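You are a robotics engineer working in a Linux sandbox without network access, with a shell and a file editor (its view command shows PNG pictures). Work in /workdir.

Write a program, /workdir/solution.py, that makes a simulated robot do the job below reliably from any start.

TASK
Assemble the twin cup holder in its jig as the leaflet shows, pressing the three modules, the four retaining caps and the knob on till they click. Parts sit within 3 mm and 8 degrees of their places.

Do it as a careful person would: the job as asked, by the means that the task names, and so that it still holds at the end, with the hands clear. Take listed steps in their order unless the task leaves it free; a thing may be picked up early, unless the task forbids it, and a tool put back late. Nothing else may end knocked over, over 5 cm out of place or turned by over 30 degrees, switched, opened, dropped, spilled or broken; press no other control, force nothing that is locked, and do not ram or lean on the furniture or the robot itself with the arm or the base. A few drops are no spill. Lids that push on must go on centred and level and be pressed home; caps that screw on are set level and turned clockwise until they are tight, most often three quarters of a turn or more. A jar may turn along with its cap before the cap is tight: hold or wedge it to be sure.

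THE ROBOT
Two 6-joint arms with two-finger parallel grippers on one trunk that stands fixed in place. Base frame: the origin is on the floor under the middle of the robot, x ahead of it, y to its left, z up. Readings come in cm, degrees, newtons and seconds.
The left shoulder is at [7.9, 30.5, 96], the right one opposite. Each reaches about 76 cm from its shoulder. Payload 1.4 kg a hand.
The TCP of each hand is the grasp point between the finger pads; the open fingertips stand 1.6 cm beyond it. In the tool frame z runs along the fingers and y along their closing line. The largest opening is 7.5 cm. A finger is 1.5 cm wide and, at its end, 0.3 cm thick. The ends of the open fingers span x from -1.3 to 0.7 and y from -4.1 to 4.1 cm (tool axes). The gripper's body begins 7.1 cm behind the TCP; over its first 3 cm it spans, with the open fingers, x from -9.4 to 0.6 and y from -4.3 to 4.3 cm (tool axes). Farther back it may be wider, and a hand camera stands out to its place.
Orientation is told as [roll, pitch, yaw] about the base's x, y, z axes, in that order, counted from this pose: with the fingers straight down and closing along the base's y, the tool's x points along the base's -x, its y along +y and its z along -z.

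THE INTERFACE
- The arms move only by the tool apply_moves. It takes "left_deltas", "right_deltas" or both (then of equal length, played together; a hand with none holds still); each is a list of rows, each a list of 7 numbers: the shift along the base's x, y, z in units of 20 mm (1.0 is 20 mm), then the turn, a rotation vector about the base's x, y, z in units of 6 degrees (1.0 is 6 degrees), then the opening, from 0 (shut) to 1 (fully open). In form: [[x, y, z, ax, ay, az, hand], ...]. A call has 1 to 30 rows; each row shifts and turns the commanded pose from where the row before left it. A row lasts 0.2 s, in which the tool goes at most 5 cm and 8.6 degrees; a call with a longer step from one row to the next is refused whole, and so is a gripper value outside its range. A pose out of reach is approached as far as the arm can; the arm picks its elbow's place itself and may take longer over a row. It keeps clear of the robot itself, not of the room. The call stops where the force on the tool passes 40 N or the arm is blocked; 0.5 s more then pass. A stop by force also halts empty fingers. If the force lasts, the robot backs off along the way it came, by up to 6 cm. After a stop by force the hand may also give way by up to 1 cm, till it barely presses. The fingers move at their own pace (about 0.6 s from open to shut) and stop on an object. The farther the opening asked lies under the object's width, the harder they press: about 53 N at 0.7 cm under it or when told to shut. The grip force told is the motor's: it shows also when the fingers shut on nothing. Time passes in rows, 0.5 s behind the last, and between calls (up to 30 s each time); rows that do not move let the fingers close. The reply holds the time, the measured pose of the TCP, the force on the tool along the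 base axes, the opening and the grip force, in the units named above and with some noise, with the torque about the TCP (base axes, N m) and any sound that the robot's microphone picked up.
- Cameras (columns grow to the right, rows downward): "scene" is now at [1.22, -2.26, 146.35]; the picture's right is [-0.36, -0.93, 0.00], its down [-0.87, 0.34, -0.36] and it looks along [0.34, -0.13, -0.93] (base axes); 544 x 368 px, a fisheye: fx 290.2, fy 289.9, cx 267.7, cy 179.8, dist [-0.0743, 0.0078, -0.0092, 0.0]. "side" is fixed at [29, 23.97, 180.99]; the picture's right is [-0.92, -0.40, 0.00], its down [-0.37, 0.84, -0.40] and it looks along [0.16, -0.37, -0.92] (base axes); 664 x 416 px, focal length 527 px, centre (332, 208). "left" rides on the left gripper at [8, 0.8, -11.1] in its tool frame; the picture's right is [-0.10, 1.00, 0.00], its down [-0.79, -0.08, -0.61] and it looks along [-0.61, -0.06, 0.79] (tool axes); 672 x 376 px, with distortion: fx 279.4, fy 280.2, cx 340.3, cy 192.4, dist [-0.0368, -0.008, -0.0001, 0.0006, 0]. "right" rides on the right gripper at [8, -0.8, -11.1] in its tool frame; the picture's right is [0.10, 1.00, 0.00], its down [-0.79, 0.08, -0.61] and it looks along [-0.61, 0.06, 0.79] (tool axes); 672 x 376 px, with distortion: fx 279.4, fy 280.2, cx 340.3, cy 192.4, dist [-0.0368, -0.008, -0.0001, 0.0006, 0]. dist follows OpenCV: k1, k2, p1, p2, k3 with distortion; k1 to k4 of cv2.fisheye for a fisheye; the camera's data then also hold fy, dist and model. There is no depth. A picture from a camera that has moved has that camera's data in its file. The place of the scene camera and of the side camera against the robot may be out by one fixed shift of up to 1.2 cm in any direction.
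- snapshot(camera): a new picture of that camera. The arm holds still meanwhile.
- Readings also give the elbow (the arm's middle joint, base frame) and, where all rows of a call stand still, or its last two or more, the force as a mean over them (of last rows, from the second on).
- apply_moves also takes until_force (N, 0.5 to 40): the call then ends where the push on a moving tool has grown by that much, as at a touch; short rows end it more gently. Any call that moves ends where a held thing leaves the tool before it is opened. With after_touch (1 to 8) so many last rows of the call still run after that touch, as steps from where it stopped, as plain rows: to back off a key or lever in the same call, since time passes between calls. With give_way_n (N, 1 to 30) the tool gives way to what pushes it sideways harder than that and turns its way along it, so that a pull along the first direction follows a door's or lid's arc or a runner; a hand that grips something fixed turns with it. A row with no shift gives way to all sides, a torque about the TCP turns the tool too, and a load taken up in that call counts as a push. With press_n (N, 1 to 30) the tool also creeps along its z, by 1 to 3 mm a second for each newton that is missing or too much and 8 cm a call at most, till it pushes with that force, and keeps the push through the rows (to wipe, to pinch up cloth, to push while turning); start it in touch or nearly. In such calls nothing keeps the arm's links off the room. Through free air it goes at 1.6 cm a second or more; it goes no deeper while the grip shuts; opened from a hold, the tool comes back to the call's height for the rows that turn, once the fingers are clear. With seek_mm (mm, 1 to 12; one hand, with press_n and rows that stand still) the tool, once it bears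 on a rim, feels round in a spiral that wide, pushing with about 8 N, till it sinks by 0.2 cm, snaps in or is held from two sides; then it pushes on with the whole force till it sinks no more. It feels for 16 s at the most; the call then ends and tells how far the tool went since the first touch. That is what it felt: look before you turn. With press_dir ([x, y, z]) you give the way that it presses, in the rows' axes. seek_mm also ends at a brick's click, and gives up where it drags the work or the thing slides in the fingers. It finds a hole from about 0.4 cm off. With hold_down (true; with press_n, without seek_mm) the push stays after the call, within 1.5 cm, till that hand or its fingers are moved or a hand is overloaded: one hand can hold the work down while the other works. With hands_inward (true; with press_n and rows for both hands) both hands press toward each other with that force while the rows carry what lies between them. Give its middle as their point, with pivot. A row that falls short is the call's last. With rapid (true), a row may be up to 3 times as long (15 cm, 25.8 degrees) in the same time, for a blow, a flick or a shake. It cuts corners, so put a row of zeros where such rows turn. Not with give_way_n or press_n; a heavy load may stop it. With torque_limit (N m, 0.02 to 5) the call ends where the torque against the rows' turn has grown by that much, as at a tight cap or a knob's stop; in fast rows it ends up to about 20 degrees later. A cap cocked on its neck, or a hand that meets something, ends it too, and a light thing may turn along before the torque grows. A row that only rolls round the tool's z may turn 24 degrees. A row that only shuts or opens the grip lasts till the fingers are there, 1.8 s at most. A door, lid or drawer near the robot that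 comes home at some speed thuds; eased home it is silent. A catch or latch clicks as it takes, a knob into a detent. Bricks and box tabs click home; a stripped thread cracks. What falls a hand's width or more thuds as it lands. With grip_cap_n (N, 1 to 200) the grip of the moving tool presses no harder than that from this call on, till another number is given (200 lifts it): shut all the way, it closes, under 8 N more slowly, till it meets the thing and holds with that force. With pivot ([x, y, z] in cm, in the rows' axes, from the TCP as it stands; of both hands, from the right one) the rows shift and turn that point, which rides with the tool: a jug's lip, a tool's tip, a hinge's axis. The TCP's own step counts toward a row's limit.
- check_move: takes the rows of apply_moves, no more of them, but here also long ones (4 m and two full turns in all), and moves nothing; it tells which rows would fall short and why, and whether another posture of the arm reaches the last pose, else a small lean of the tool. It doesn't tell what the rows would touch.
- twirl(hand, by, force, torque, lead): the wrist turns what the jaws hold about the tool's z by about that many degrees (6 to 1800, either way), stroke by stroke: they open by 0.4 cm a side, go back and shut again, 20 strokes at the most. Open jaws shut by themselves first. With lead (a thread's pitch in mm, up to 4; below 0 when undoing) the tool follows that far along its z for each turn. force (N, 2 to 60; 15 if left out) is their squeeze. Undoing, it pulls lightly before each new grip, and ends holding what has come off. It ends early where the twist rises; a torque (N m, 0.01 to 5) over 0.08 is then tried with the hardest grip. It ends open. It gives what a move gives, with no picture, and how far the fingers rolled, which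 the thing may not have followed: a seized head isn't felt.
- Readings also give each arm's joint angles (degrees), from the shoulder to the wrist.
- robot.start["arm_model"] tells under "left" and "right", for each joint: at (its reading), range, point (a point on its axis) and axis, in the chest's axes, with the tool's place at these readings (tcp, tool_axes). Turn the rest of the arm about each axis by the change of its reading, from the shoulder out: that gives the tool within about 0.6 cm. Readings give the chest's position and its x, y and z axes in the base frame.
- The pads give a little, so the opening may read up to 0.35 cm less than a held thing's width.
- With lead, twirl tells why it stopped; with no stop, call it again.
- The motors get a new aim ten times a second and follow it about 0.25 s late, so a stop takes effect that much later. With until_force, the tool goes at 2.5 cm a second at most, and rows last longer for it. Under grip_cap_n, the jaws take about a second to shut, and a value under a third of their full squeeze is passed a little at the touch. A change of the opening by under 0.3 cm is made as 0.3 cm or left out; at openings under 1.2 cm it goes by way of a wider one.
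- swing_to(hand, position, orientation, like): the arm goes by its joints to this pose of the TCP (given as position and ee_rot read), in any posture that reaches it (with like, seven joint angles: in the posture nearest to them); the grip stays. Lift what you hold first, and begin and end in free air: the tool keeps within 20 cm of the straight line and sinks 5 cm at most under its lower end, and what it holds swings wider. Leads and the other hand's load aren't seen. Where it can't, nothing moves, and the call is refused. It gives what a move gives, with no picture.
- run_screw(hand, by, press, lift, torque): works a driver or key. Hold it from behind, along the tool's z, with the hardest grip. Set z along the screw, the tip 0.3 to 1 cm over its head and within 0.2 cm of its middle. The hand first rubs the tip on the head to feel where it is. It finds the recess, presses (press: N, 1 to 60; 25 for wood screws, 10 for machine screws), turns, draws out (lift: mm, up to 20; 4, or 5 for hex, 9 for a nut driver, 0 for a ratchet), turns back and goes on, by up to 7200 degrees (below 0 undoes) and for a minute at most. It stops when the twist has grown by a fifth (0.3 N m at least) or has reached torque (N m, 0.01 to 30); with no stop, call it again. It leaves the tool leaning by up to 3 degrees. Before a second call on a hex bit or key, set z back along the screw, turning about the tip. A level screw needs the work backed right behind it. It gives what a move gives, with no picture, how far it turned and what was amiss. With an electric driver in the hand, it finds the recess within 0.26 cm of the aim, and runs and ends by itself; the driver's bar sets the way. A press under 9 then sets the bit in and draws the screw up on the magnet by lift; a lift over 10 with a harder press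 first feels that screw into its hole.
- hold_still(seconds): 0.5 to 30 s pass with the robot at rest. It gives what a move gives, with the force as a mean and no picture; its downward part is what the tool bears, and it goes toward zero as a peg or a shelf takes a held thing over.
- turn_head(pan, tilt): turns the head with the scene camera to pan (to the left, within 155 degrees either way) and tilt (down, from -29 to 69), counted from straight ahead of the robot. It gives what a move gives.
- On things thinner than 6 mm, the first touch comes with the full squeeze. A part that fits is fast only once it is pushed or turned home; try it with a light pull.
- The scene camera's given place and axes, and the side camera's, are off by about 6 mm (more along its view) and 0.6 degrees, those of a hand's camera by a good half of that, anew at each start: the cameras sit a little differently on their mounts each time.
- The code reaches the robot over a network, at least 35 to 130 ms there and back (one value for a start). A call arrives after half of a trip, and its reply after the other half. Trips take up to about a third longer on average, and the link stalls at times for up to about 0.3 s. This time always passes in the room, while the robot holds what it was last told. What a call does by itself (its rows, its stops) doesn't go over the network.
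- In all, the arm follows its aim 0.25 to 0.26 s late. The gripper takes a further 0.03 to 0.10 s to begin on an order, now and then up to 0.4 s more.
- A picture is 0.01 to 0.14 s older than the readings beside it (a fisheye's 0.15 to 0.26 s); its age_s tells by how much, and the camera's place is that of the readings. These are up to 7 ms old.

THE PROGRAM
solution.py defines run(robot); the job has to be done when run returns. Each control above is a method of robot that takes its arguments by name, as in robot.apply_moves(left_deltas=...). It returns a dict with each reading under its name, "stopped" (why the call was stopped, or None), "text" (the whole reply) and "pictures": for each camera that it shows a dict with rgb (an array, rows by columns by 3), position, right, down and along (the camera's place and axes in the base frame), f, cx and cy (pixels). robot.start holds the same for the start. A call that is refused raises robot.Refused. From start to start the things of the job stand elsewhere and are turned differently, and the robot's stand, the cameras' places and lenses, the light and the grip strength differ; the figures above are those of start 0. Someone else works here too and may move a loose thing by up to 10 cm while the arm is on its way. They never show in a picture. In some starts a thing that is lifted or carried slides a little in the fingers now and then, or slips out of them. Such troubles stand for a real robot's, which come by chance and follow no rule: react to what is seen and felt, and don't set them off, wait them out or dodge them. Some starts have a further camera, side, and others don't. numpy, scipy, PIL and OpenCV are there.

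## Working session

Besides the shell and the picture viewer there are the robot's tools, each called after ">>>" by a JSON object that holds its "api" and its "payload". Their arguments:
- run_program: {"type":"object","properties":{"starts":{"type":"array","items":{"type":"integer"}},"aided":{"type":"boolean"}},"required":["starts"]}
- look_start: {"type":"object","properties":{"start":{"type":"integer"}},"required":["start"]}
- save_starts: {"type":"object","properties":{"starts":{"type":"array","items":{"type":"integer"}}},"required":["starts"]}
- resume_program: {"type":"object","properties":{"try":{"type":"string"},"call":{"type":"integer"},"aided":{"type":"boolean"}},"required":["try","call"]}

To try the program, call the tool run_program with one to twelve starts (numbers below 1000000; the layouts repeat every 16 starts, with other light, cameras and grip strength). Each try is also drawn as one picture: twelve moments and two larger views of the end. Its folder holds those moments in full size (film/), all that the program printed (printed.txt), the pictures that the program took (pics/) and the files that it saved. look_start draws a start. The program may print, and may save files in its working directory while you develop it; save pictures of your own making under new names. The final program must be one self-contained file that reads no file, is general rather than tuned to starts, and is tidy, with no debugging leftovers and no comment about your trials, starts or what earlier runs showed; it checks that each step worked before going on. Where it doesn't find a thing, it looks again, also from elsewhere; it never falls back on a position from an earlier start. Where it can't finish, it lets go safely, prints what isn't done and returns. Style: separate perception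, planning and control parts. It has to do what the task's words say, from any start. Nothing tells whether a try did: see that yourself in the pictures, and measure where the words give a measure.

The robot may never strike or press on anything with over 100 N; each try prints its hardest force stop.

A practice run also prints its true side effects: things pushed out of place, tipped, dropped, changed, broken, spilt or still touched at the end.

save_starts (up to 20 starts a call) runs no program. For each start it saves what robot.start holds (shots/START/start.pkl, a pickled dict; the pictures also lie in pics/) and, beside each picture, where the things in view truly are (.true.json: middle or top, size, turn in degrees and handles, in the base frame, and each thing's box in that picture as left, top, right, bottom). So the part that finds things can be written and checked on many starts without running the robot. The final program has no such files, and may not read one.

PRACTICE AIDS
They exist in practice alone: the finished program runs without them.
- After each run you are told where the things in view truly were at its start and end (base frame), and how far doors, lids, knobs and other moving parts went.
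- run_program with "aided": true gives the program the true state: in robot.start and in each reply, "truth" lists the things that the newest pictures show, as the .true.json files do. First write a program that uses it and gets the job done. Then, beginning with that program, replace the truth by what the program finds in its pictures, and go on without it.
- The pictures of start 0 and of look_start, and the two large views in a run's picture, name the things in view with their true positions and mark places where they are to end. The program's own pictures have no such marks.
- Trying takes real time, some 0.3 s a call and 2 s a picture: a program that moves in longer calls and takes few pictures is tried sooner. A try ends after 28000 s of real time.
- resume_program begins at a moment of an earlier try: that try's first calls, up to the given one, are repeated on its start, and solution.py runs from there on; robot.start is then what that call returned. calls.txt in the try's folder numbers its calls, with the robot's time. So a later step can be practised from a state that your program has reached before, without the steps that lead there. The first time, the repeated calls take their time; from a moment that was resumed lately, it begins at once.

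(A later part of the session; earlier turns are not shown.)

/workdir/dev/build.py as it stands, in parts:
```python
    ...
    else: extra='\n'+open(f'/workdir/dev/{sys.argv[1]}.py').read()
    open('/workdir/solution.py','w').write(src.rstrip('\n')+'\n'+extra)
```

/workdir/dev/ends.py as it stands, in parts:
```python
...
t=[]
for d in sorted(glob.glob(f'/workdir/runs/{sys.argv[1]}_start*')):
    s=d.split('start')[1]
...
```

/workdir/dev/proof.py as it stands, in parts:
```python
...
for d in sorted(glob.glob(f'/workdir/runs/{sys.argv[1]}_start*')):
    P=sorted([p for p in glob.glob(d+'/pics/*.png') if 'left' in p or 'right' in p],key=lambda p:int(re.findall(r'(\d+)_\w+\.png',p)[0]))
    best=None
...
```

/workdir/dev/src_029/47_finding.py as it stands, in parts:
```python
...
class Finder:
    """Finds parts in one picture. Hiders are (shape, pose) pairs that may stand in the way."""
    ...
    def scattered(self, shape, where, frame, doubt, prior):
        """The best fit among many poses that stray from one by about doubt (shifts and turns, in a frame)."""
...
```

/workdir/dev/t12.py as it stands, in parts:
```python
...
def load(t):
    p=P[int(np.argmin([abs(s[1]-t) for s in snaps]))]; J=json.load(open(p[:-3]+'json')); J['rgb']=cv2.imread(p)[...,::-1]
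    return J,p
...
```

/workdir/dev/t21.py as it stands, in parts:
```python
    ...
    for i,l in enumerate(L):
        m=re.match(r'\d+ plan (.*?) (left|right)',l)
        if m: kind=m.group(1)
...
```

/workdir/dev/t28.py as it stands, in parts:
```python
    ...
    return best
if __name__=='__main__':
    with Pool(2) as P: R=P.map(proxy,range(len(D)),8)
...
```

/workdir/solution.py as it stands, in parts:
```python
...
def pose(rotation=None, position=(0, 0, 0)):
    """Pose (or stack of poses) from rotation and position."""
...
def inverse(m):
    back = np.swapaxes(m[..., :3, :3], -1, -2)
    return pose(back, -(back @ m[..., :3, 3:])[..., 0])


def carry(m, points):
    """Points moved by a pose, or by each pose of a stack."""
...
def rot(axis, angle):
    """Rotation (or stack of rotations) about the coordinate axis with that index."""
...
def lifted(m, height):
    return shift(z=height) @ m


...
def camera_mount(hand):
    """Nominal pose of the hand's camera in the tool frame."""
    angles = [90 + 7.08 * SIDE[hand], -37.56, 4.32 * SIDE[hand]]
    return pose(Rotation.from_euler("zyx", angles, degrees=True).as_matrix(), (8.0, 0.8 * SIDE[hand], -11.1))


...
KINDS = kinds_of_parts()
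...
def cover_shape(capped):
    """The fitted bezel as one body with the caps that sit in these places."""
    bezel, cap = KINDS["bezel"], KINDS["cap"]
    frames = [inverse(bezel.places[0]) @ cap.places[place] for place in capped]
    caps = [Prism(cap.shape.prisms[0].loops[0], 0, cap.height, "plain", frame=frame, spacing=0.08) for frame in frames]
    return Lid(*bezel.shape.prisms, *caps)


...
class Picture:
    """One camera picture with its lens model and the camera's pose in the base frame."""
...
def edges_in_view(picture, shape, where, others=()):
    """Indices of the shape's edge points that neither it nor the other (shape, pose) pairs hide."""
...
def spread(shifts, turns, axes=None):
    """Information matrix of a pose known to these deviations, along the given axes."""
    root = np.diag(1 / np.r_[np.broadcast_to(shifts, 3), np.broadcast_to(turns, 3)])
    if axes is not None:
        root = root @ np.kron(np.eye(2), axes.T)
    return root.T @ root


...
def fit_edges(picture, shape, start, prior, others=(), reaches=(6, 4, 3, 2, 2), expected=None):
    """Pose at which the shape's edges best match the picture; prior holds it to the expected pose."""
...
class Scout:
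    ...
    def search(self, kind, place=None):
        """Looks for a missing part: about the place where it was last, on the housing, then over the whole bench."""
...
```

View /tmp/proof.png

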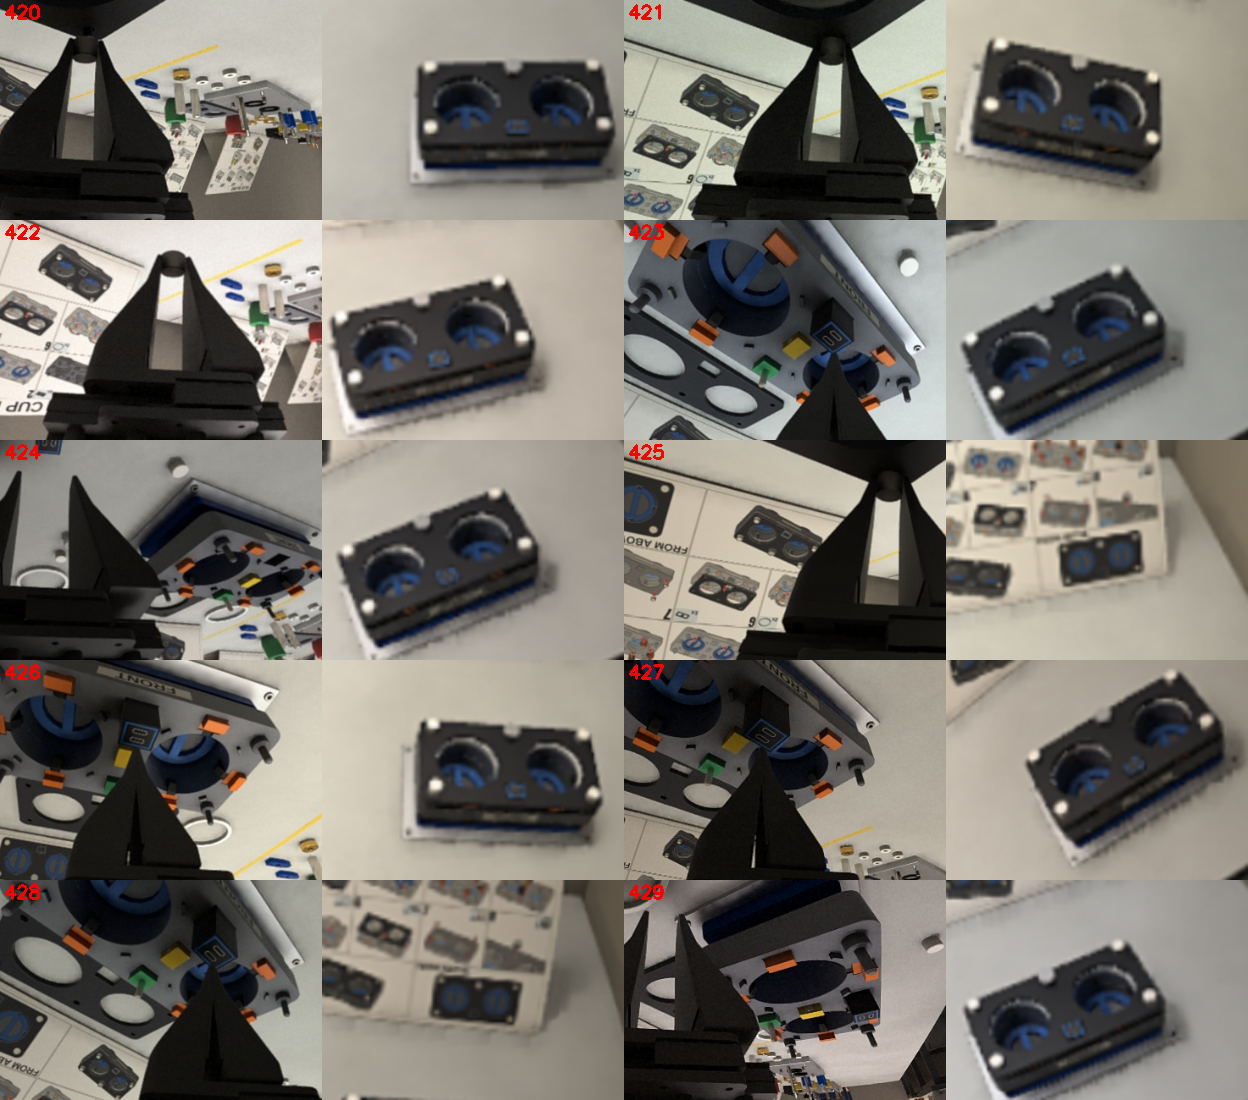

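View /workdir/runs/033_start425/film.png

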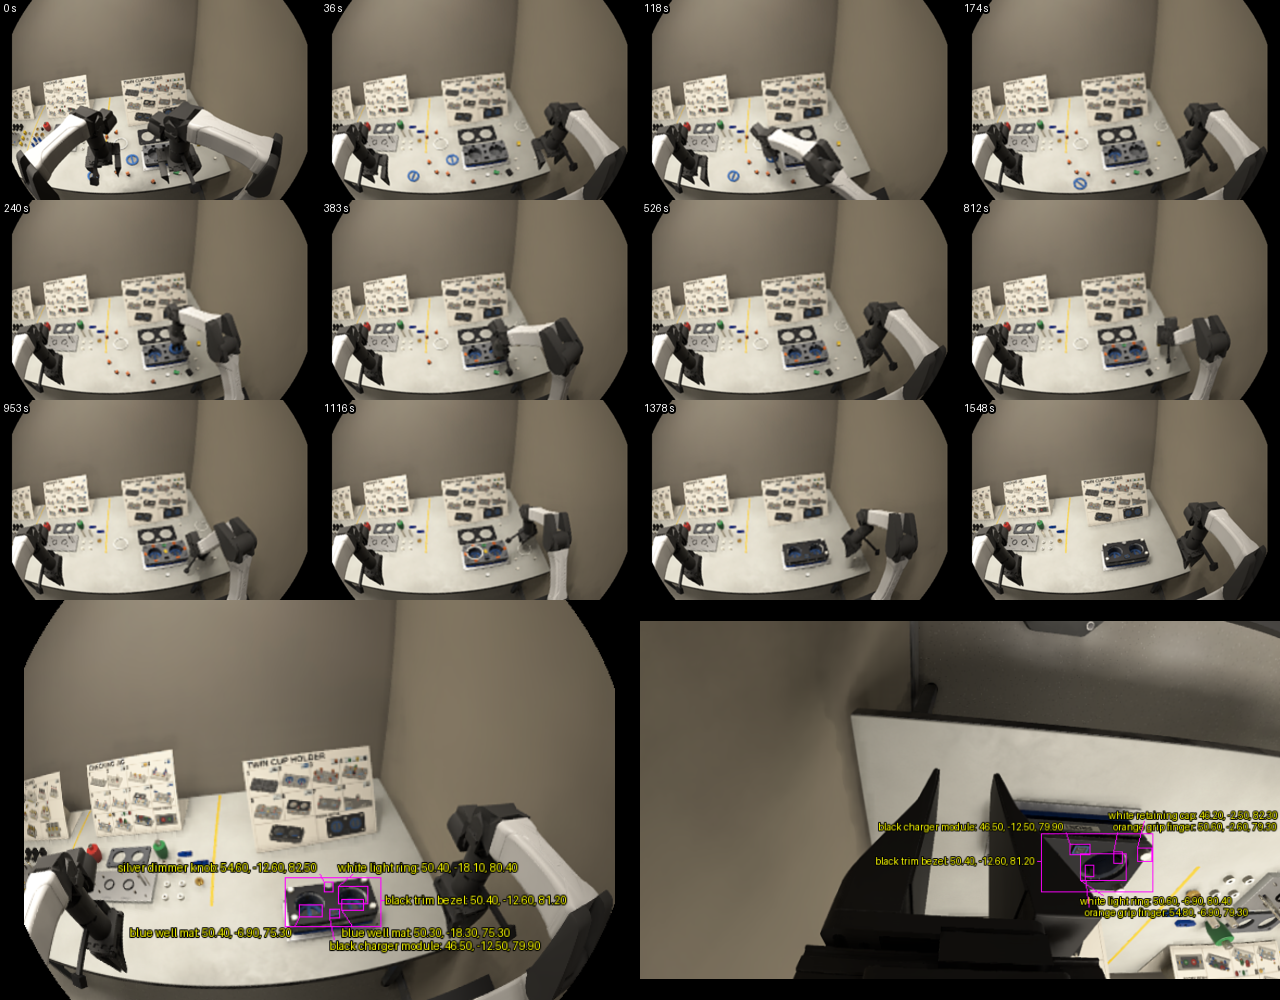

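View /workdir/runs/033_start428/film.png

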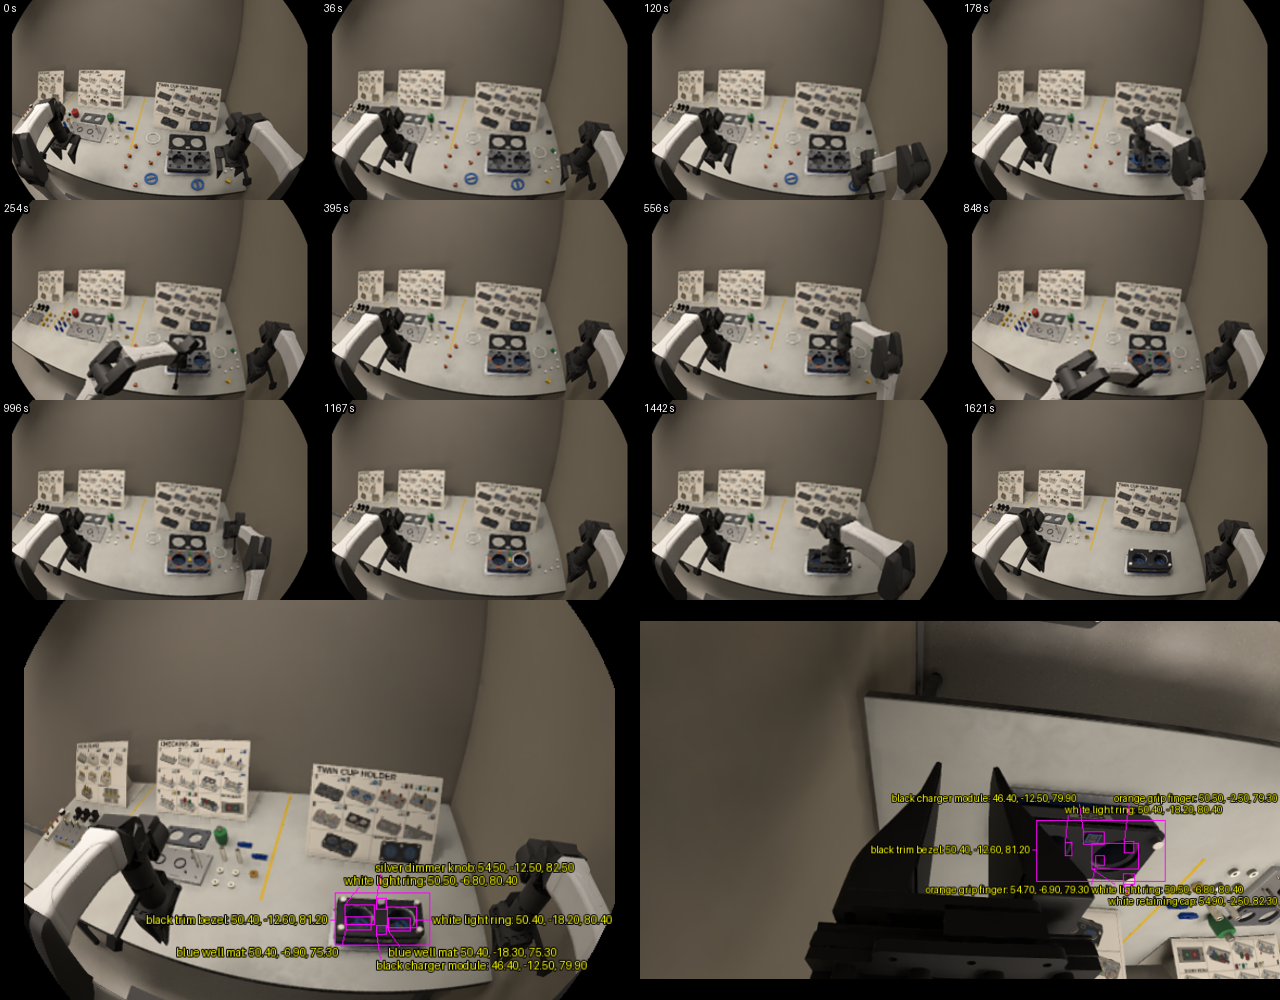

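```bash
cd /workdir/dev; sed -n '/def _fit_cover/,/def anchor/p;/def in_place/,/^    def [a-h,j-z]/p' src/57_watch.py | cut -c1-140; sed -n '/^class Picture/,/def project/p' src/40_edges.py | cut -c1-140; sed -n '/^def fit_edges/,/^def [a-z_]*(/p' src/40_edges.py | head -12; grep -n "def aligned" -A22 src/47_finding.py; cat /workdir/runs/033_start425/pics/993_right.json; grep -n "^HOUSING_TOP\|^POSTS" src/*.py
```

```text
    def _fit_cover(picture, cover, shape, focus, hiders):
        """The bezel's parallel edges are easily mixed up, so its turn and depth are held close if that will do."""
        starts = cover.pose, Finder(picture).aligned(cover.kind, cover.pose, 1.0)[1]
        for prior in spread_in_view(0.5, 0.1, 0.04, picture.pose[:3, 3], focus, cover.pose[:3, 3]), spread(0.6, 1.0):
            fit = max((fit_edges(picture, shape, start, prior, hiders) for start in starts), key=lambda f: f.support)
            if fit.support > 0.47:
                break
        return fit

    def anchor(self, arm, picture, hiders=(), without=None, doubt=0.3):
    def in_place(self, arm, part, place):
        """The step from its place of a part that shows there, else None."""
        picture, kind = arm.look(), part.kind
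        self.anchor(arm, picture, [(kind.shape, part.pose)], part)
        goal = most_like(kind, self.world.housing @ kind.places[place], part.pose)
        finder = Finder(picture, [(HOUSING, self.world.housing), *self.world.fitted(part)])
        prior = spread((0.15, 0.15, 0.5), (2, 2, 3)) if kind.flat else spread((0.04, 0.04, 0.5), 1.0)
        best = max((finder.judge(kind, lifted(goal, height), prior, 0.2)
                    for height in np.arange(0, min(kind.entry, 1.7) + 0.1, 0.4)), key=lambda s: s.fit.support)
        step = gap(most_like(kind, best.fit.pose, goal), goal)
        log('  placed', dump('placed', picture, (kind.name, best.fit.pose)), best.score, best.fit.support, best.fit.count, step)  #dbg
        return step if best.sound and norm(step[:2]) < 0.4 and step[2] > -0.6 else None


class Picture:
    """One camera picture with its lens model and the camera's pose in the base frame."""

    def __init__(self, data, where=None):
        self.rgb = np.ascontiguousarray(data["rgb"])
        self.size = np.array(self.rgb.shape[1::-1])
        self.focal = np.array([data["f"], data.get("fy", data["f"])])
        self.middle = np.array([data["cx"], data["cy"]])
        self.lens, self.dist = data.get("model"), data.get("dist")
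        told = pose(np.array([data["right"], data["down"], data["along"]]).T, data["position"])
        self.pose = told if where is None else where
        self.tone = self.rgb.astype(np.float32)
        self.covered = np.zeros(self.rgb.shape[:2], np.uint8)

    def _distort(self, flat):
        x, y = flat[..., 0], flat[..., 1]
        r2 = x * x + y * y
        if self.lens == "fisheye":
            r = np.sqrt(r2) + 1e-9
            t = np.arctan(r)
            return flat * (t * (1 + sum(k * t ** (2 * i + 2) for i, k in enumerate(self.dist))) / r)[..., None]
        if self.lens == "radial":
            k1, k2, p1, p2, k3 = self.dist
            q = np.minimum(r2, 3.5)
            scale = 1 + q * (k1 + q * (k2 + q * k3))
            return np.stack([x * scale + 2 * p1 * x * y + p2 * (r2 + 2 * x * x),
                             y * scale + p1 * (r2 + 2 * y * y) + 2 * p2 * x * y], -1)
        return flat

    def project(self, points):
def fit_edges(picture, shape, start, prior, others=(), reaches=(6, 4, 3, 2, 2), expected=None):
    """Pose at which the shape's edges best match the picture; prior holds it to the expected pose."""
    expected = start if expected is None else expected
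    now, index = start, ()
    for count, reach in enumerate(reaches):
        if count in (0, 2):
            index = edges_in_view(picture, shape, now, others)
        if len(index) < 8:
            return Fit(start)
        points, tangents = shape.edges_at(now, index)
        pixels, normals = picture.normals(points, tangents)
        offsets, strength = picture.find_edges(pixels, normals, reach)
165:    def aligned(self, kind, where, reach):
166-        """How well a part's edges meet those in the picture when it is shifted within reach, and its best pose."""
167-        picture, shape = self.picture, kind.shape
168-        index, middle = shape.seen_edges(carry(inverse(where), self.eye)), carry(where, shape.centre)
169-        pixels, normals = picture.normals(*shape.edges_at(where, index))
170-        offsets = np.stack(np.meshgrid(*[np.arange(-reach, reach + 0.01, 0.1)] * 2, [0.0]), -1).reshape(-1, 3)
171-        moved = pixels + (picture.project(middle + offsets) - picture.project(middle))[:, None]
172-        scores = self._edge_match(moved, normals, self.edges)
173-        return scores.max(), shift(*offsets[scores.argmax()]) @ where
174-
175-    def scattered(self, shape, where, frame, doubt, prior):
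176-        """The best fit among many poses that stray from one by about doubt (shifts and turns, in a frame)."""
177-        picture, hiders, random = self.picture, self._in_the_way(shape, where), np.random.default_rng(0)
178-        index = edges_in_view(picture, shape, where, hiders)
179-        if len(index) < 8:
180-            return Fit(where)
181-        points, tangents = shape.edges_at(where, index[::len(index) // 160 + 1])
182-        normals, edges = picture.normals(points, tangents)[1], [cv2.GaussianBlur(e, (0, 0), 1.5) for e in self.edges]
183-
184-        def moves(strays):
185-            return frame @ pose(turn(strays[:, 3:] * doubt[3:]), strays[:, :3] * doubt[:3]) @ inverse(frame)
186-
187-        def ranked(strays):
{"position": [52.75, -6.47, 96.69], "right": [0.9913, 0.1118, 0.0695], "down": [0.0692, -0.8915, 0.4476], "along": [0.1121, -0.4389, -0.8915], "f": 279.4, "cx": 340.3, "cy": 192.4, "fy": 280.2, "dist": [-0.0368, -0.008, -0.0001, 0.0006, 0], "model": "radial", "age_s": 0.044}src/30_parts.py:7:HOUSING_TOP = TABLE_Z + 6.0
src/30_parts.py:9:POSTS = [(x, y) for y in (4.4, -4.4) for x in (-10.0, 10.0)]
```

```bash
cd /workdir/dev; sed -n '/^def fit_housing/,/^def [a-z_]*(/p' src/47_finding.py | head -40; cat > caps.py <<'E'
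"""python caps.py RUN: heights of the four caps over their places, from the last hand pictures of each try."""
import sys,glob,json,re,importlib.util,numpy as np
from PIL import Image
from multiprocessing import Pool
sp=importlib.util.spec_from_file_location('sol','/workdir/solution.py'); S=importlib.util.module_from_spec(sp); sys.modules['sol']=S; sp.loader.exec_module(S)
HY={0:-17.5,1:-7.5,2:-7.5,3:-12.5,4:-7.5,10:-22.6}
def one(d):
    s=int(d.split('start')[1]); hy=json.load(open('/tmp/hy.json')).get(str(s%16),-12.55)
    H=S.pose(S.rot(2,-90),(50.45,hy,S.HOUSING_TOP)); BZ,CAP=S.KINDS['bezel'],S.KINDS['cap']; site=H@BZ.places[0]
    P=sorted([p for p in glob.glob(d+'/pics/*.png') if re.search('left|right',p)],key=lambda p:int(re.findall(r'(\d+)_\w+\.png',p)[0]))
    res=[[] for _ in range(4)]
    for p in P[-12:][::-1]:
        data=json.load(open(p[:-3]+'json')); data['rgb']=np.array(Image.open(p).convert('RGB')); pic=S.Picture(data)
        tool=pic.pose@S.inverse(S.camera_mount('left' if 'left' in p else 'right'))
        dark=None
        shape=S.cover_shape((0,1,2,3))
        if len(S.edges_in_view(pic,shape,site))<200: continue
        try: fit=S.Finder(pic).scattered(shape,site,pic.pose,np.array([.6,.6,.6,3,3,3]),S.spread(1.0,2.0))
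        except Exception as e: print(e); continue
        fit=S.fit_edges(pic,BZ.shape,fit.pose,S.spread(0.3,0.6))
        if fit.support<0.35: continue
        Hs=fit.pose@S.inverse(BZ.places[0]); f=S.Finder(pic,[(BZ.shape,fit.pose)])
        for k,pl in enumerate(CAP.places):
            goal=Hs@pl
            if len(S.edges_in_view(pic,CAP.shape,goal))<15: continue
            b=max((S.fit_edges(pic,CAP.shape,S.lifted(goal,h),S.spread((0.08,0.08,0.5),1.0)) for h in (0,0.3,0.6,0.9)),key=lambda x:x.support)
            if b.support>0.75: res[k].append(S.carry(S.inverse(goal),b.pose[:3,3])[2])
    return s,res
if __name__=='__main__':
    with Pool(4) as pool:
        for s,res in pool.map(one,sorted(glob.glob(f'/workdir/runs/{sys.argv[1]}_start*'))):
            print(s,'  '.join(f'{np.median(r):+.2f} (n={len(r)})' if r else '  --  (n=0)' for r in res))
E
echo '{"0":-17.5,"1":-7.5,"2":-7.5,"4":-7.5,"10":-22.6}' > /tmp/hy.json; time OMP_NUM_THREADS=1 python caps.py 033
```

```text
420   --  (n=0)  +0.11 (n=5)  +0.01 (n=5)    --  (n=0)
421   --  (n=0)  +0.02 (n=7)  +0.09 (n=8)    --  (n=0)
422 +0.18 (n=2)  +0.20 (n=5)  +0.12 (n=3)  +0.06 (n=5)
423 +0.06 (n=5)  +0.16 (n=5)  +0.08 (n=4)  +0.03 (n=7)
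424 +0.19 (n=6)  +0.24 (n=7)  +0.08 (n=2)  +0.10 (n=7)
425 +0.25 (n=1)  -0.03 (n=3)  +0.09 (n=4)  +0.04 (n=4)
426 +0.06 (n=2)  +0.02 (n=5)  +0.08 (n=4)    --  (n=0)
427 +0.08 (n=9)  +0.14 (n=10)    --  (n=0)  +0.00 (n=9)
428 +0.11 (n=4)  +0.08 (n=8)    --  (n=0)  +0.03 (n=8)
429 +0.16 (n=1)  -0.01 (n=4)  +0.07 (n=3)  +0.01 (n=6)
real	0m33.464s
user	0m59.056s
sys	0m4.166s
```

>>> {"api": "run_program", "payload": {"starts": [430,431,432,433,434,435,438,440,441,444], "aided": false}}

```text
start 430: the program ran to its end; ended at 1726 s after 1063 calls; force stops 0; side effects: none; picture: runs/034_start430/film.png
truly, at the start (base frame, cm): blue well mat middle [48.0, 30.8, 74.4], turned -30.0 degrees; white light ring middle [70.0, 12.5, 74.4], turned -75.0 degrees; blue well mat middle [56.6, 13.5, 74.4], turned -29.0 degrees; white light ring middle [62.6, -29.0, 74.4], turned -115.0 degrees; orange grip finger middle [44.0, 7.1, 75.4], turned -165.0 degrees; orange grip finger middle [69.1, 21.4, 75.4], turned -160.0 degrees; orange grip finger middle [38.8, 0.1, 75.4], turned -41.0 degrees; orange grip finger middle [38.4, 11.0, 75.4], turned -155.0 degrees; orange grip finger middle [47.3, 13.3, 75.4], turned 49.0 degrees; orange grip finger middle [50.2, 22.2, 75.4], turned 6.0 degrees; black trim bezel middle [69.0, -8.3, 74.4], turned -77.0 degrees; black charger module middle [40.1, -7.7, 75.0], turned -65.0 degrees; yellow lamp module middle [38.5, -37.4, 74.7], turned 42.0 degrees; green dimmer module middle [74.0, -37.0, 74.9], turned 18.0 degrees; silver dimmer knob middle [42.4, -28.4, 74.7], turned 164.0 degrees; white retaining cap middle [37.8, -21.9, 74.6], turned 130.0 degrees
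truly, at the end (base frame, cm): blue well mat middle [50.4, -13.3, 75.3], turned -88.0 degrees; white light ring middle [50.5, -1.9, 80.4], turned -130.0 degrees; blue well mat middle [50.3, -1.8, 75.3], turned -89.0 degrees; white light ring middle [50.4, -13.2, 80.4], turned -100.0 degrees; orange grip finger middle [46.2, -13.2, 79.3], turned 180.0 degrees; orange grip finger middle [54.7, -1.8, 79.3], turned 0.0 degrees; orange grip finger middle [46.2, -1.8, 79.3], turned 180.0 degrees; orange grip finger middle [50.4, -17.5, 79.3], turned -89.0 degrees; orange grip finger middle [50.4, 2.4, 79.3], turned 90.0 degrees; orange grip finger middle [54.7, -13.2, 79.3], turned 0.0 degrees; black trim bezel middle [50.4, -7.6, 81.2], turned -90.0 degrees; black charger module middle [46.5, -7.5, 79.9], turned -90.0 degrees; yellow lamp module middle [50.5, -7.5, 79.3], turned 90.0 degrees; green dimmer module middle [54.5, -7.5, 80.2], turned 180.0 degrees; silver dimmer knob middle [54.5, -7.5, 82.5], turned -82.0 degrees; white retaining cap middle [54.9, 2.5, 82.3], turned 11.0 degrees
The cup holder is assembled.

start 431: the program ran to its end; ended at 1652 s after 982 calls; force stops 0; side effects: none; picture: runs/034_start431/film.png
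truly, at the start (base frame, cm): blue well mat middle [47.5, 28.9, 74.4], turned -89.0 degrees; white light ring middle [64.0, 6.8, 74.4], turned -94.0 degrees; blue well mat middle [49.0, 12.1, 74.4], turned -89.0 degrees; white light ring middle [57.8, -32.5, 74.4], turned -91.0 degrees; orange grip finger middle [46.8, 3.7, 75.4], turned -155.0 degrees; orange grip finger middle [53.0, 21.8, 75.4], turned -39.0 degrees; orange grip finger middle [56.5, 7.9, 75.4], turned -159.0 degrees; orange grip finger middle [61.2, 19.2, 75.4], turned -78.0 degrees; orange grip finger middle [35.5, -3.7, 75.4], turned 72.0 degrees; orange grip finger middle [41.5, 8.7, 75.4], turned -126.0 degrees; black trim bezel middle [67.2, -11.2, 74.4], turned -88.0 degrees; black charger module middle [38.3, -27.8, 75.0], turned -147.0 degrees; yellow lamp module middle [76.8, -41.1, 74.7], turned -80.0 degrees; green dimmer module middle [67.2, -36.5, 74.9], turned -16.0 degrees; silver dimmer knob middle [53.9, -40.4, 74.7], turned -88.0 degrees; white retaining cap middle [48.4, -31.6, 74.6], turned 93.0 degrees
truly, at the end (base frame, cm): blue well mat middle [50.4, -18.3, 75.3], turned 92.0 degrees; white light ring middle [50.5, -6.7, 80.4], turned 126.0 degrees; blue well mat middle [50.4, -6.8, 75.3], turned 89.0 degrees; white light ring middle [50.5, -18.1, 80.4], turned -75.0 degrees; orange grip finger middle [46.2, -6.8, 79.3], turned 180.0 degrees; orange grip finger middle [54.7, -6.8, 79.3], turned 0.0 degrees; orange grip finger middle [50.5, -2.5, 79.3], turned 90.0 degrees; orange grip finger middle [54.7, -18.2, 79.3], turned 0.0 degrees; orange grip finger middle [50.4, -22.5, 79.3], turned -90.0 degrees; orange grip finger middle [46.2, -18.2, 79.3], turned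 180.0 degrees; black trim bezel middle [50.5, -12.5, 81.2], turned -90.0 degrees; black charger module middle [46.5, -12.5, 79.9], turned -90.0 degrees; yellow lamp module middle [50.5, -12.5, 79.3], turned -90.0 degrees; green dimmer module middle [54.5, -12.5, 80.2], turned 0.0 degrees; silver dimmer knob middle [54.5, -12.5, 82.5], turned -58.0 degrees; white retaining cap middle [54.9, -2.5, 82.3], turned 175.0 degrees
The cup holder is assembled.

start 432: the program ran to its end; ended at 1622 s after 986 calls; force stops 1, the hardest at 40 N; side effects: none; picture: runs/034_start432/film.png
truly, at the start (base frame, cm): blue well mat middle [41.3, 3.1, 74.4], turned 157.0 degrees; white light ring middle [59.1, 2.6, 74.4], turned 18.0 degrees; blue well mat middle [44.0, 15.5, 74.4], turned 63.0 degrees; white light ring middle [65.6, -39.3, 74.4], turned 86.0 degrees; orange grip finger middle [38.9, -21.6, 75.4], turned 28.0 degrees; orange grip finger middle [69.2, 7.1, 75.4], turned 62.0 degrees; orange grip finger middle [51.4, 11.9, 75.4], turned -92.0 degrees; orange grip finger middle [70.3, -1.2, 75.4], turned 152.0 degrees; orange grip finger middle [50.3, 7.5, 75.4], turned -14.0 degrees; orange grip finger middle [62.9, 13.5, 75.4], turned 179.0 degrees; black trim bezel middle [67.0, -17.5, 74.4], turned -90.0 degrees; black charger module middle [55.8, -44.2, 75.0], turned 15.0 degrees; yellow lamp module middle [47.7, -41.3, 74.7], turned -141.0 degrees; green dimmer module middle [38.2, -29.1, 74.9], turned -49.0 degrees; silver dimmer knob middle [35.8, -34.9, 74.7], turned -1.0 degrees; white retaining cap middle [35.6, -39.1, 74.6], turned 57.0 degrees
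truly, at the end (base frame, cm): blue well mat middle [50.4, -11.9, 75.3], turned 91.0 degrees; white light ring middle [50.4, -11.9, 80.4], turned -135.0 degrees; blue well mat middle [50.4, -23.3, 75.3], turned 92.0 degrees; white light ring middle [50.5, -23.4, 80.4], turned 103.0 degrees; orange grip finger middle [50.4, -27.5, 79.3], turned -90.0 degrees; orange grip finger middle [54.7, -23.3, 79.3], turned 0.0 degrees; orange grip finger middle [54.7, -11.9, 79.3], turned 0.0 degrees; orange grip finger middle [46.2, -11.9, 79.3], turned -180.0 degrees; orange grip finger middle [50.5, -7.6, 79.3], turned 90.0 degrees; orange grip finger middle [46.2, -23.2, 79.3], turned -179.0 degrees; black trim bezel middle [50.5, -17.5, 81.2], turned -90.0 degrees; black charger module middle [46.5, -17.6, 79.9], turned 90.0 degrees; yellow lamp module middle [50.5, -17.6, 79.3], turned 90.0 degrees; green dimmer module middle [54.5, -17.5, 80.2], turned 180.0 degrees; silver dimmer knob middle [54.5, -17.5, 82.5], turned -31.0 degrees; white retaining cap middle [46.1, -7.6, 82.3], turned 33.0 degrees
The cup holder is assembled.

start 433: the program ran to its end; ended at 1577 s after 924 calls; force stops 1, the hardest at 40 N; side effects: none; picture: runs/034_start433/film.png
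truly, at the start (base frame, cm): blue well mat middle [52.7, 19.7, 74.4], turned -85.0 degrees; white light ring middle [68.5, 12.0, 74.4], turned -90.0 degrees; blue well mat middle [42.3, 11.9, 74.4], turned 90.0 degrees; white light ring middle [65.6, -27.3, 74.4], turned 68.0 degrees; orange grip finger middle [41.3, -2.7, 75.4], turned -108.0 degrees; orange grip finger middle [35.4, -4.4, 75.4], turned -163.0 degrees; orange grip finger middle [75.5, 7.9, 75.4], turned -80.0 degrees; orange grip finger middle [69.3, 23.7, 75.4], turned 29.0 degrees; orange grip finger middle [35.2, 23.7, 75.4], turned 108.0 degrees; orange grip finger middle [60.9, 25.9, 75.4], turned -124.0 degrees; black trim bezel middle [66.3, -7.3, 74.4], turned -96.0 degrees; black charger module middle [37.8, -21.5, 75.0], turned -143.0 degrees; yellow lamp module middle [41.8, -7.8, 74.7], turned -59.0 degrees; green dimmer module middle [49.6, -25.7, 74.9], turned 59.0 degrees; silver dimmer knob middle [52.4, -37.9, 74.7], turned -86.0 degrees; white retaining cap middle [44.6, -26.1, 74.6], turned 121.0 degrees
truly, at the end (base frame, cm): blue well mat middle [50.4, -13.3, 75.3], turned -90.0 degrees; white light ring middle [50.5, -1.9, 80.4], turned 122.0 degrees; blue well mat middle [50.4, -1.8, 75.3], turned 89.0 degrees; white light ring middle [50.4, -13.2, 80.4], turned 97.0 degrees; orange grip finger middle [46.2, -13.2, 79.3], turned -180.0 degrees; orange grip finger middle [46.2, -1.9, 79.3], turned 180.0 degrees; orange grip finger middle [50.5, 2.4, 79.3], turned 90.0 degrees; orange grip finger middle [54.7, -1.9, 79.3], turned 0.0 degrees; orange grip finger middle [50.4, -17.5, 79.3], turned -90.0 degrees; orange grip finger middle [54.7, -13.3, 79.3], turned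 -1.0 degrees; black trim bezel middle [50.4, -7.6, 81.2], turned -90.0 degrees; black charger module middle [46.5, -7.6, 79.9], turned 90.0 degrees; yellow lamp module middle [50.5, -7.6, 79.3], turned 90.0 degrees; green dimmer module middle [54.5, -7.6, 80.2], turned 180.0 degrees; silver dimmer knob middle [54.5, -7.5, 82.5], turned -25.0 degrees; white retaining cap middle [46.1, 2.4, 82.3], turned 2.0 degrees
The cup holder is assembled.

start 434: the program ran to its end; ended at 1577 s after 1002 calls; force stops 0; side effects: none; picture: runs/034_start434/film.png
truly, at the start (base frame, cm): blue well mat middle [54.7, 15.4, 74.4], turned 34.0 degrees; white light ring middle [55.9, 28.0, 74.4], turned 153.0 degrees; blue well mat middle [35.1, 17.3, 74.4], turned -4.0 degrees; white light ring middle [68.0, -25.7, 74.4], turned -137.0 degrees; orange grip finger middle [40.5, -3.7, 75.4], turned 103.0 degrees; orange grip finger middle [46.5, 7.7, 75.4], turned -63.0 degrees; orange grip finger middle [40.0, 10.3, 75.4], turned 68.0 degrees; orange grip finger middle [70.6, 25.8, 75.4], turned 95.0 degrees; orange grip finger middle [44.9, 12.1, 75.4], turned 101.0 degrees; orange grip finger middle [47.0, 20.0, 75.4], turned 103.0 degrees; black trim bezel middle [69.9, -5.5, 74.4], turned -92.0 degrees; black charger module middle [41.6, -37.4, 75.0], turned 168.0 degrees; yellow lamp module middle [59.0, -38.1, 74.7], turned -146.0 degrees; green dimmer module middle [56.0, -30.3, 74.9], turned -59.0 degrees; silver dimmer knob middle [47.7, -37.0, 74.7], turned -10.0 degrees; white retaining cap middle [39.8, -9.2, 74.6], turned 55.0 degrees
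truly, at the end (base frame, cm): blue well mat middle [50.5, -1.7, 75.3], turned 92.0 degrees; white light ring middle [50.5, -1.9, 80.4], turned -177.0 degrees; blue well mat middle [50.4, -13.3, 75.3], turned -90.0 degrees; white light ring middle [50.6, -13.2, 80.4], turned -140.0 degrees; orange grip finger middle [46.3, -1.8, 79.3], turned -180.0 degrees; orange grip finger middle [50.4, -17.4, 79.3], turned -90.0 degrees; orange grip finger middle [54.7, -13.2, 79.3], turned 0.0 degrees; orange grip finger middle [54.8, -1.8, 79.3], turned 0.0 degrees; orange grip finger middle [50.5, 2.4, 79.3], turned 90.0 degrees; orange grip finger middle [46.2, -13.2, 79.3], turned 179.0 degrees; black trim bezel middle [50.5, -7.4, 81.2], turned -90.0 degrees; black charger module middle [46.5, -7.5, 79.9], turned -90.0 degrees; yellow lamp module middle [50.5, -7.5, 79.3], turned 90.0 degrees; green dimmer module middle [54.5, -7.5, 80.2], turned -90.0 degrees; silver dimmer knob middle [54.5, -7.5, 82.5], turned 36.0 degrees; white retaining cap middle [46.1, -17.5, 82.3], turned -148.0 degrees
The cup holder is assembled.

start 435: the program ran to its end; ended at 1856 s after 1133 calls; force stops 1, the hardest at 40 N; side effects: none; picture: runs/034_start435/film.png
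truly, at the start (base frame, cm): blue well mat middle [38.3, 19.4, 74.4], turned -147.0 degrees; white light ring middle [67.6, 8.8, 74.4], turned -82.0 degrees; blue well mat middle [48.8, 6.7, 74.4], turned -32.0 degrees; white light ring middle [41.9, -34.1, 74.4], turned 21.0 degrees; orange grip finger middle [58.1, 2.8, 75.4], turned 11.0 degrees; orange grip finger middle [54.2, 22.8, 75.4], turned -79.0 degrees; orange grip finger middle [51.5, 17.4, 75.4], turned 161.0 degrees; orange grip finger middle [57.0, 16.2, 75.4], turned 73.0 degrees; orange grip finger middle [52.8, 30.2, 75.4], turned 143.0 degrees; orange grip finger middle [71.4, 18.2, 75.4], turned -83.0 degrees; black trim bezel middle [65.4, -11.5, 74.4], turned -91.0 degrees; black charger module middle [53.4, -43.0, 75.0], turned -7.0 degrees; yellow lamp module middle [75.0, -36.3, 74.7], turned 113.0 degrees; green dimmer module middle [66.2, -34.9, 74.9], turned 122.0 degrees; silver dimmer knob middle [70.2, -29.6, 74.7], turned 156.0 degrees; white retaining cap middle [35.2, -4.0, 74.6], turned 125.0 degrees
truly, at the end (base frame, cm): blue well mat middle [50.4, -18.3, 75.3], turned -89.0 degrees; white light ring middle [50.4, -6.8, 80.4], turned 137.0 degrees; blue well mat middle [50.3, -6.9, 75.3], turned -90.0 degrees; white light ring middle [50.4, -18.2, 80.4], turned 142.0 degrees; orange grip finger middle [46.2, -6.8, 79.3], turned 179.0 degrees; orange grip finger middle [50.4, -22.5, 79.3], turned -90.0 degrees; orange grip finger middle [46.2, -18.2, 79.3], turned 180.0 degrees; orange grip finger middle [50.5, -2.6, 79.3], turned 89.0 degrees; orange grip finger middle [54.7, -6.9, 79.3], turned 0.0 degrees; orange grip finger middle [54.7, -18.3, 79.3], turned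 0.0 degrees; black trim bezel middle [50.4, -12.6, 81.2], turned -90.0 degrees; black charger module middle [46.4, -12.5, 79.9], turned 90.0 degrees; yellow lamp module middle [50.4, -12.5, 79.3], turned 90.0 degrees; green dimmer module middle [54.5, -12.5, 80.2], turned 180.0 degrees; silver dimmer knob middle [54.5, -12.5, 82.5], turned 97.0 degrees; white retaining cap middle [46.1, -2.5, 82.3], turned 126.0 degrees
The cup holder is assembled.

start 438: the program ran to its end; ended at 1820 s after 1079 calls; force stops 0; side effects: none; picture: runs/034_start438/film.png
truly, at the start (base frame, cm): blue well mat middle [39.7, 9.4, 74.4], turned 21.0 degrees; white light ring middle [63.9, 6.7, 74.4], turned -122.0 degrees; blue well mat middle [54.1, 21.6, 74.4], turned -161.0 degrees; white light ring middle [67.9, -38.9, 74.4], turned -164.0 degrees; orange grip finger middle [44.5, 24.5, 75.4], turned -53.0 degrees; orange grip finger middle [79.3, 16.4, 75.4], turned -174.0 degrees; orange grip finger middle [56.7, 29.3, 75.4], turned 147.0 degrees; orange grip finger middle [47.8, 7.2, 75.4], turned -16.0 degrees; orange grip finger middle [54.6, 13.8, 75.4], turned -83.0 degrees; orange grip finger middle [72.5, 16.5, 75.4], turned 11.0 degrees; black trim bezel middle [66.1, -14.0, 74.4], turned -96.0 degrees; black charger module middle [39.6, -10.3, 75.0], turned 28.0 degrees; yellow lamp module middle [41.6, -31.4, 74.7], turned 120.0 degrees; green dimmer module middle [51.4, -37.1, 74.9], turned -135.0 degrees; silver dimmer knob middle [37.8, -26.5, 74.7], turned 71.0 degrees; white retaining cap middle [49.5, -26.8, 74.6], turned -178.0 degrees
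truly, at the end (base frame, cm): blue well mat middle [50.4, -6.9, 75.3], turned -90.0 degrees; white light ring middle [50.4, -6.8, 80.4], turned 85.0 degrees; blue well mat middle [50.3, -18.3, 75.3], turned -89.0 degrees; white light ring middle [50.4, -18.2, 80.4], turned -31.0 degrees; orange grip finger middle [54.7, -18.3, 79.3], turned 0.0 degrees; orange grip finger middle [50.5, -2.6, 79.3], turned 90.0 degrees; orange grip finger middle [54.7, -6.9, 79.3], turned 1.0 degrees; orange grip finger middle [46.2, -6.8, 79.3], turned -180.0 degrees; orange grip finger middle [46.2, -18.2, 79.3], turned -179.0 degrees; orange grip finger middle [50.4, -22.5, 79.3], turned -89.0 degrees; black trim bezel middle [50.4, -12.5, 81.2], turned -90.0 degrees; black charger module middle [46.4, -12.5, 79.9], turned 90.0 degrees; yellow lamp module middle [50.4, -12.5, 79.3], turned 90.0 degrees; green dimmer module middle [54.5, -12.5, 80.2], turned 0.0 degrees; silver dimmer knob middle [54.5, -12.5, 82.5], turned -70.0 degrees; white retaining cap middle [54.8, -22.5, 82.3], turned 166.0 degrees
The cup holder is assembled.

start 440: the program ran to its end; ended at 1551 s after 957 calls; force stops 1, the hardest at 40 N; side effects: none; picture: runs/034_start440/film.png
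truly, at the start (base frame, cm): blue well mat middle [38.6, 7.1, 74.4], turned -65.0 degrees; white light ring middle [69.1, 10.1, 74.4], turned -169.0 degrees; blue well mat middle [55.7, 7.1, 74.4], turned -65.0 degrees; white light ring middle [69.0, -32.9, 74.4], turned -81.0 degrees; orange grip finger middle [41.7, -13.2, 75.4], turned 95.0 degrees; orange grip finger middle [36.0, -0.4, 75.4], turned -2.0 degrees; orange grip finger middle [39.1, 15.0, 75.4], turned 7.0 degrees; orange grip finger middle [58.9, 18.2, 75.4], turned 16.0 degrees; orange grip finger middle [54.6, 24.2, 75.4], turned 57.0 degrees; orange grip finger middle [53.5, 17.5, 75.4], turned -11.0 degrees; black trim bezel middle [67.1, -13.2, 74.4], turned -98.0 degrees; black charger module middle [49.9, -33.4, 75.0], turned 29.0 degrees; yellow lamp module middle [76.8, -42.1, 74.7], turned -16.0 degrees; green dimmer module middle [45.2, -40.3, 74.9], turned -177.0 degrees; silver dimmer knob middle [57.2, -33.3, 74.7], turned -70.0 degrees; white retaining cap middle [35.7, -27.4, 74.6], turned 17.0 degrees
truly, at the end (base frame, cm): blue well mat middle [50.4, -6.9, 75.3], turned -89.0 degrees; white light ring middle [50.4, -6.8, 80.4], turned 53.0 degrees; blue well mat middle [50.3, -18.3, 75.3], turned -90.0 degrees; white light ring middle [50.4, -18.3, 80.4], turned 99.0 degrees; orange grip finger middle [50.4, -22.5, 79.3], turned -90.0 degrees; orange grip finger middle [46.2, -6.9, 79.3], turned 180.0 degrees; orange grip finger middle [50.5, -2.6, 79.3], turned 90.0 degrees; orange grip finger middle [54.7, -6.9, 79.3], turned 0.0 degrees; orange grip finger middle [54.7, -18.3, 79.3], turned 0.0 degrees; black trim bezel middle [50.5, -12.6, 81.2], turned -90.0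 degrees; black charger module middle [46.5, -12.6, 79.9], turned 90.0 degrees; yellow lamp module middle [50.5, -12.6, 79.3], turned -90.0 degrees; green dimmer module middle [54.5, -12.6, 80.2], turned -180.0 degrees; silver dimmer knob middle [54.5, -12.6, 82.5], turned -173.0 degrees; white retaining cap middle [54.9, -22.6, 82.3], turned -34.0 degrees; white retaining cap middle [46.1, -22.6, 82.3], turned -83.0 degrees
The cup holder is assembled.

start 441: the program ran to its end; ended at 1747 s after 1070 calls; force stops 1, the hardest at 40 N; side effects: none; picture: runs/034_start441/film.png
truly, at the start (base frame, cm): blue well mat middle [41.7, 28.4, 74.4], turned -108.0 degrees; white light ring middle [63.3, 11.9, 74.4], turned -108.0 degrees; blue well mat middle [51.3, 5.7, 74.4], turned -81.0 degrees; white light ring middle [68.7, -41.0, 74.4], turned -107.0 degrees; orange grip finger middle [43.7, 15.0, 75.4], turned -116.0 degrees; orange grip finger middle [72.2, 14.7, 75.4], turned -94.0 degrees; orange grip finger middle [35.6, -3.9, 75.4], turned 40.0 degrees; orange grip finger middle [41.6, 8.5, 75.4], turned 21.0 degrees; orange grip finger middle [49.9, 18.9, 75.4], turned -27.0 degrees; orange grip finger middle [69.1, 21.0, 75.4], turned -127.0 degrees; black trim bezel middle [67.1, -10.7, 74.4], turned -89.0 degrees; black charger module middle [37.6, -23.0, 75.0], turned 110.0 degrees; yellow lamp module middle [55.0, -34.1, 74.7], turned -10.0 degrees; green dimmer module middle [38.7, -17.0, 74.9], turned -122.0 degrees; silver dimmer knob middle [38.8, -11.7, 74.7], turned -23.0 degrees; white retaining cap middle [73.4, -27.5, 74.6], turned 120.0 degrees
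truly, at the end (base frame, cm): blue well mat middle [50.4, -18.3, 75.3], turned 91.0 degrees; white light ring middle [50.5, -6.9, 80.4], turned -120.0 degrees; blue well mat middle [50.3, -6.9, 75.3], turned -90.0 degrees; white light ring middle [50.4, -18.2, 80.4], turned -96.0 degrees; orange grip finger middle [50.4, -22.5, 79.3], turned -90.0 degrees; orange grip finger middle [54.7, -18.3, 79.3], turned 0.0 degrees; orange grip finger middle [46.2, -6.9, 79.3], turned 179.0 degrees; orange grip finger middle [50.5, -2.6, 79.3], turned 89.0 degrees; orange grip finger middle [46.2, -18.3, 79.3], turned -180.0 degrees; orange grip finger middle [54.7, -6.8, 79.3], turned 0.0 degrees; black trim bezel middle [50.4, -12.6, 81.2], turned -90.0 degrees; black charger module middle [46.5, -12.6, 79.9], turned 90.0 degrees; yellow lamp module middle [50.5, -12.6, 79.3], turned -90.0 degrees; green dimmer module middle [54.5, -12.6, 80.2], turned 90.0 degrees; silver dimmer knob middle [54.5, -12.6, 82.5], turned 13.0 degrees; white retaining cap middle [46.1, -2.6, 82.3], turned -122.0 degrees
The cup holder is assembled.

start 444: the program ran to its end; ended at 1600 s after 934 calls; force stops 0; side effects: none; picture: runs/034_start444/film.png
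truly, at the start (base frame, cm): blue well mat middle [38.0, -17.8, 74.4], turned 104.0 degrees; white light ring middle [68.2, 9.1, 74.4], turned -98.0 degrees; blue well mat middle [40.1, 6.5, 74.4], turned 23.0 degrees; white light ring middle [59.6, -32.5, 74.4], turned -104.0 degrees; orange grip finger middle [45.4, 21.3, 75.4], turned -150.0 degrees; orange grip finger middle [35.0, 13.6, 75.4], turned 174.0 degrees; orange grip finger middle [56.8, 4.3, 75.4], turned 111.0 degrees; orange grip finger middle [50.0, 8.2, 75.4], turned -141.0 degrees; orange grip finger middle [52.8, 20.8, 75.4], turned -131.0 degrees; orange grip finger middle [59.7, 17.9, 75.4], turned 50.0 degrees; black trim bezel middle [67.0, -12.5, 74.4], turned -90.0 degrees; black charger module middle [76.3, -42.1, 75.0], turned -175.0 degrees; yellow lamp module middle [39.1, -35.4, 74.7], turned 51.0 degrees; green dimmer module middle [59.7, -42.4, 74.9], turned -147.0 degrees; silver dimmer knob middle [49.5, -31.1, 74.7], turned 63.0 degrees; white retaining cap middle [53.2, -43.7, 74.6], turned -12.0 degrees
truly, at the end (base frame, cm): blue well mat middle [50.4, -18.3, 75.3], turned 91.0 degrees; white light ring middle [50.4, -6.7, 80.4], turned 106.0 degrees; blue well mat middle [50.4, -6.9, 75.3], turned -90.0 degrees; white light ring middle [50.4, -18.4, 80.4], turned -106.0 degrees; orange grip finger middle [54.7, -6.9, 79.3], turned 0.0 degrees; orange grip finger middle [46.2, -18.2, 79.3], turned -180.0 degrees; orange grip finger middle [46.2, -6.9, 79.3], turned 180.0 degrees; orange grip finger middle [50.5, -2.6, 79.3], turned 90.0 degrees; orange grip finger middle [54.7, -18.2, 79.3], turned 1.0 degrees; orange grip finger middle [50.4, -22.5, 79.3], turned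 -90.0 degrees; black trim bezel middle [50.4, -12.6, 81.2], turned -90.0 degrees; black charger module middle [46.4, -12.5, 79.9], turned 90.0 degrees; yellow lamp module middle [50.4, -12.5, 79.3], turned -90.0 degrees; green dimmer module middle [54.5, -12.5, 80.2], turned 90.0 degrees; silver dimmer knob middle [54.5, -12.5, 82.5], turned -70.0 degrees; white retaining cap middle [54.8, -2.5, 82.3], turned 48.0 degrees
The cup holder is assembled.
```

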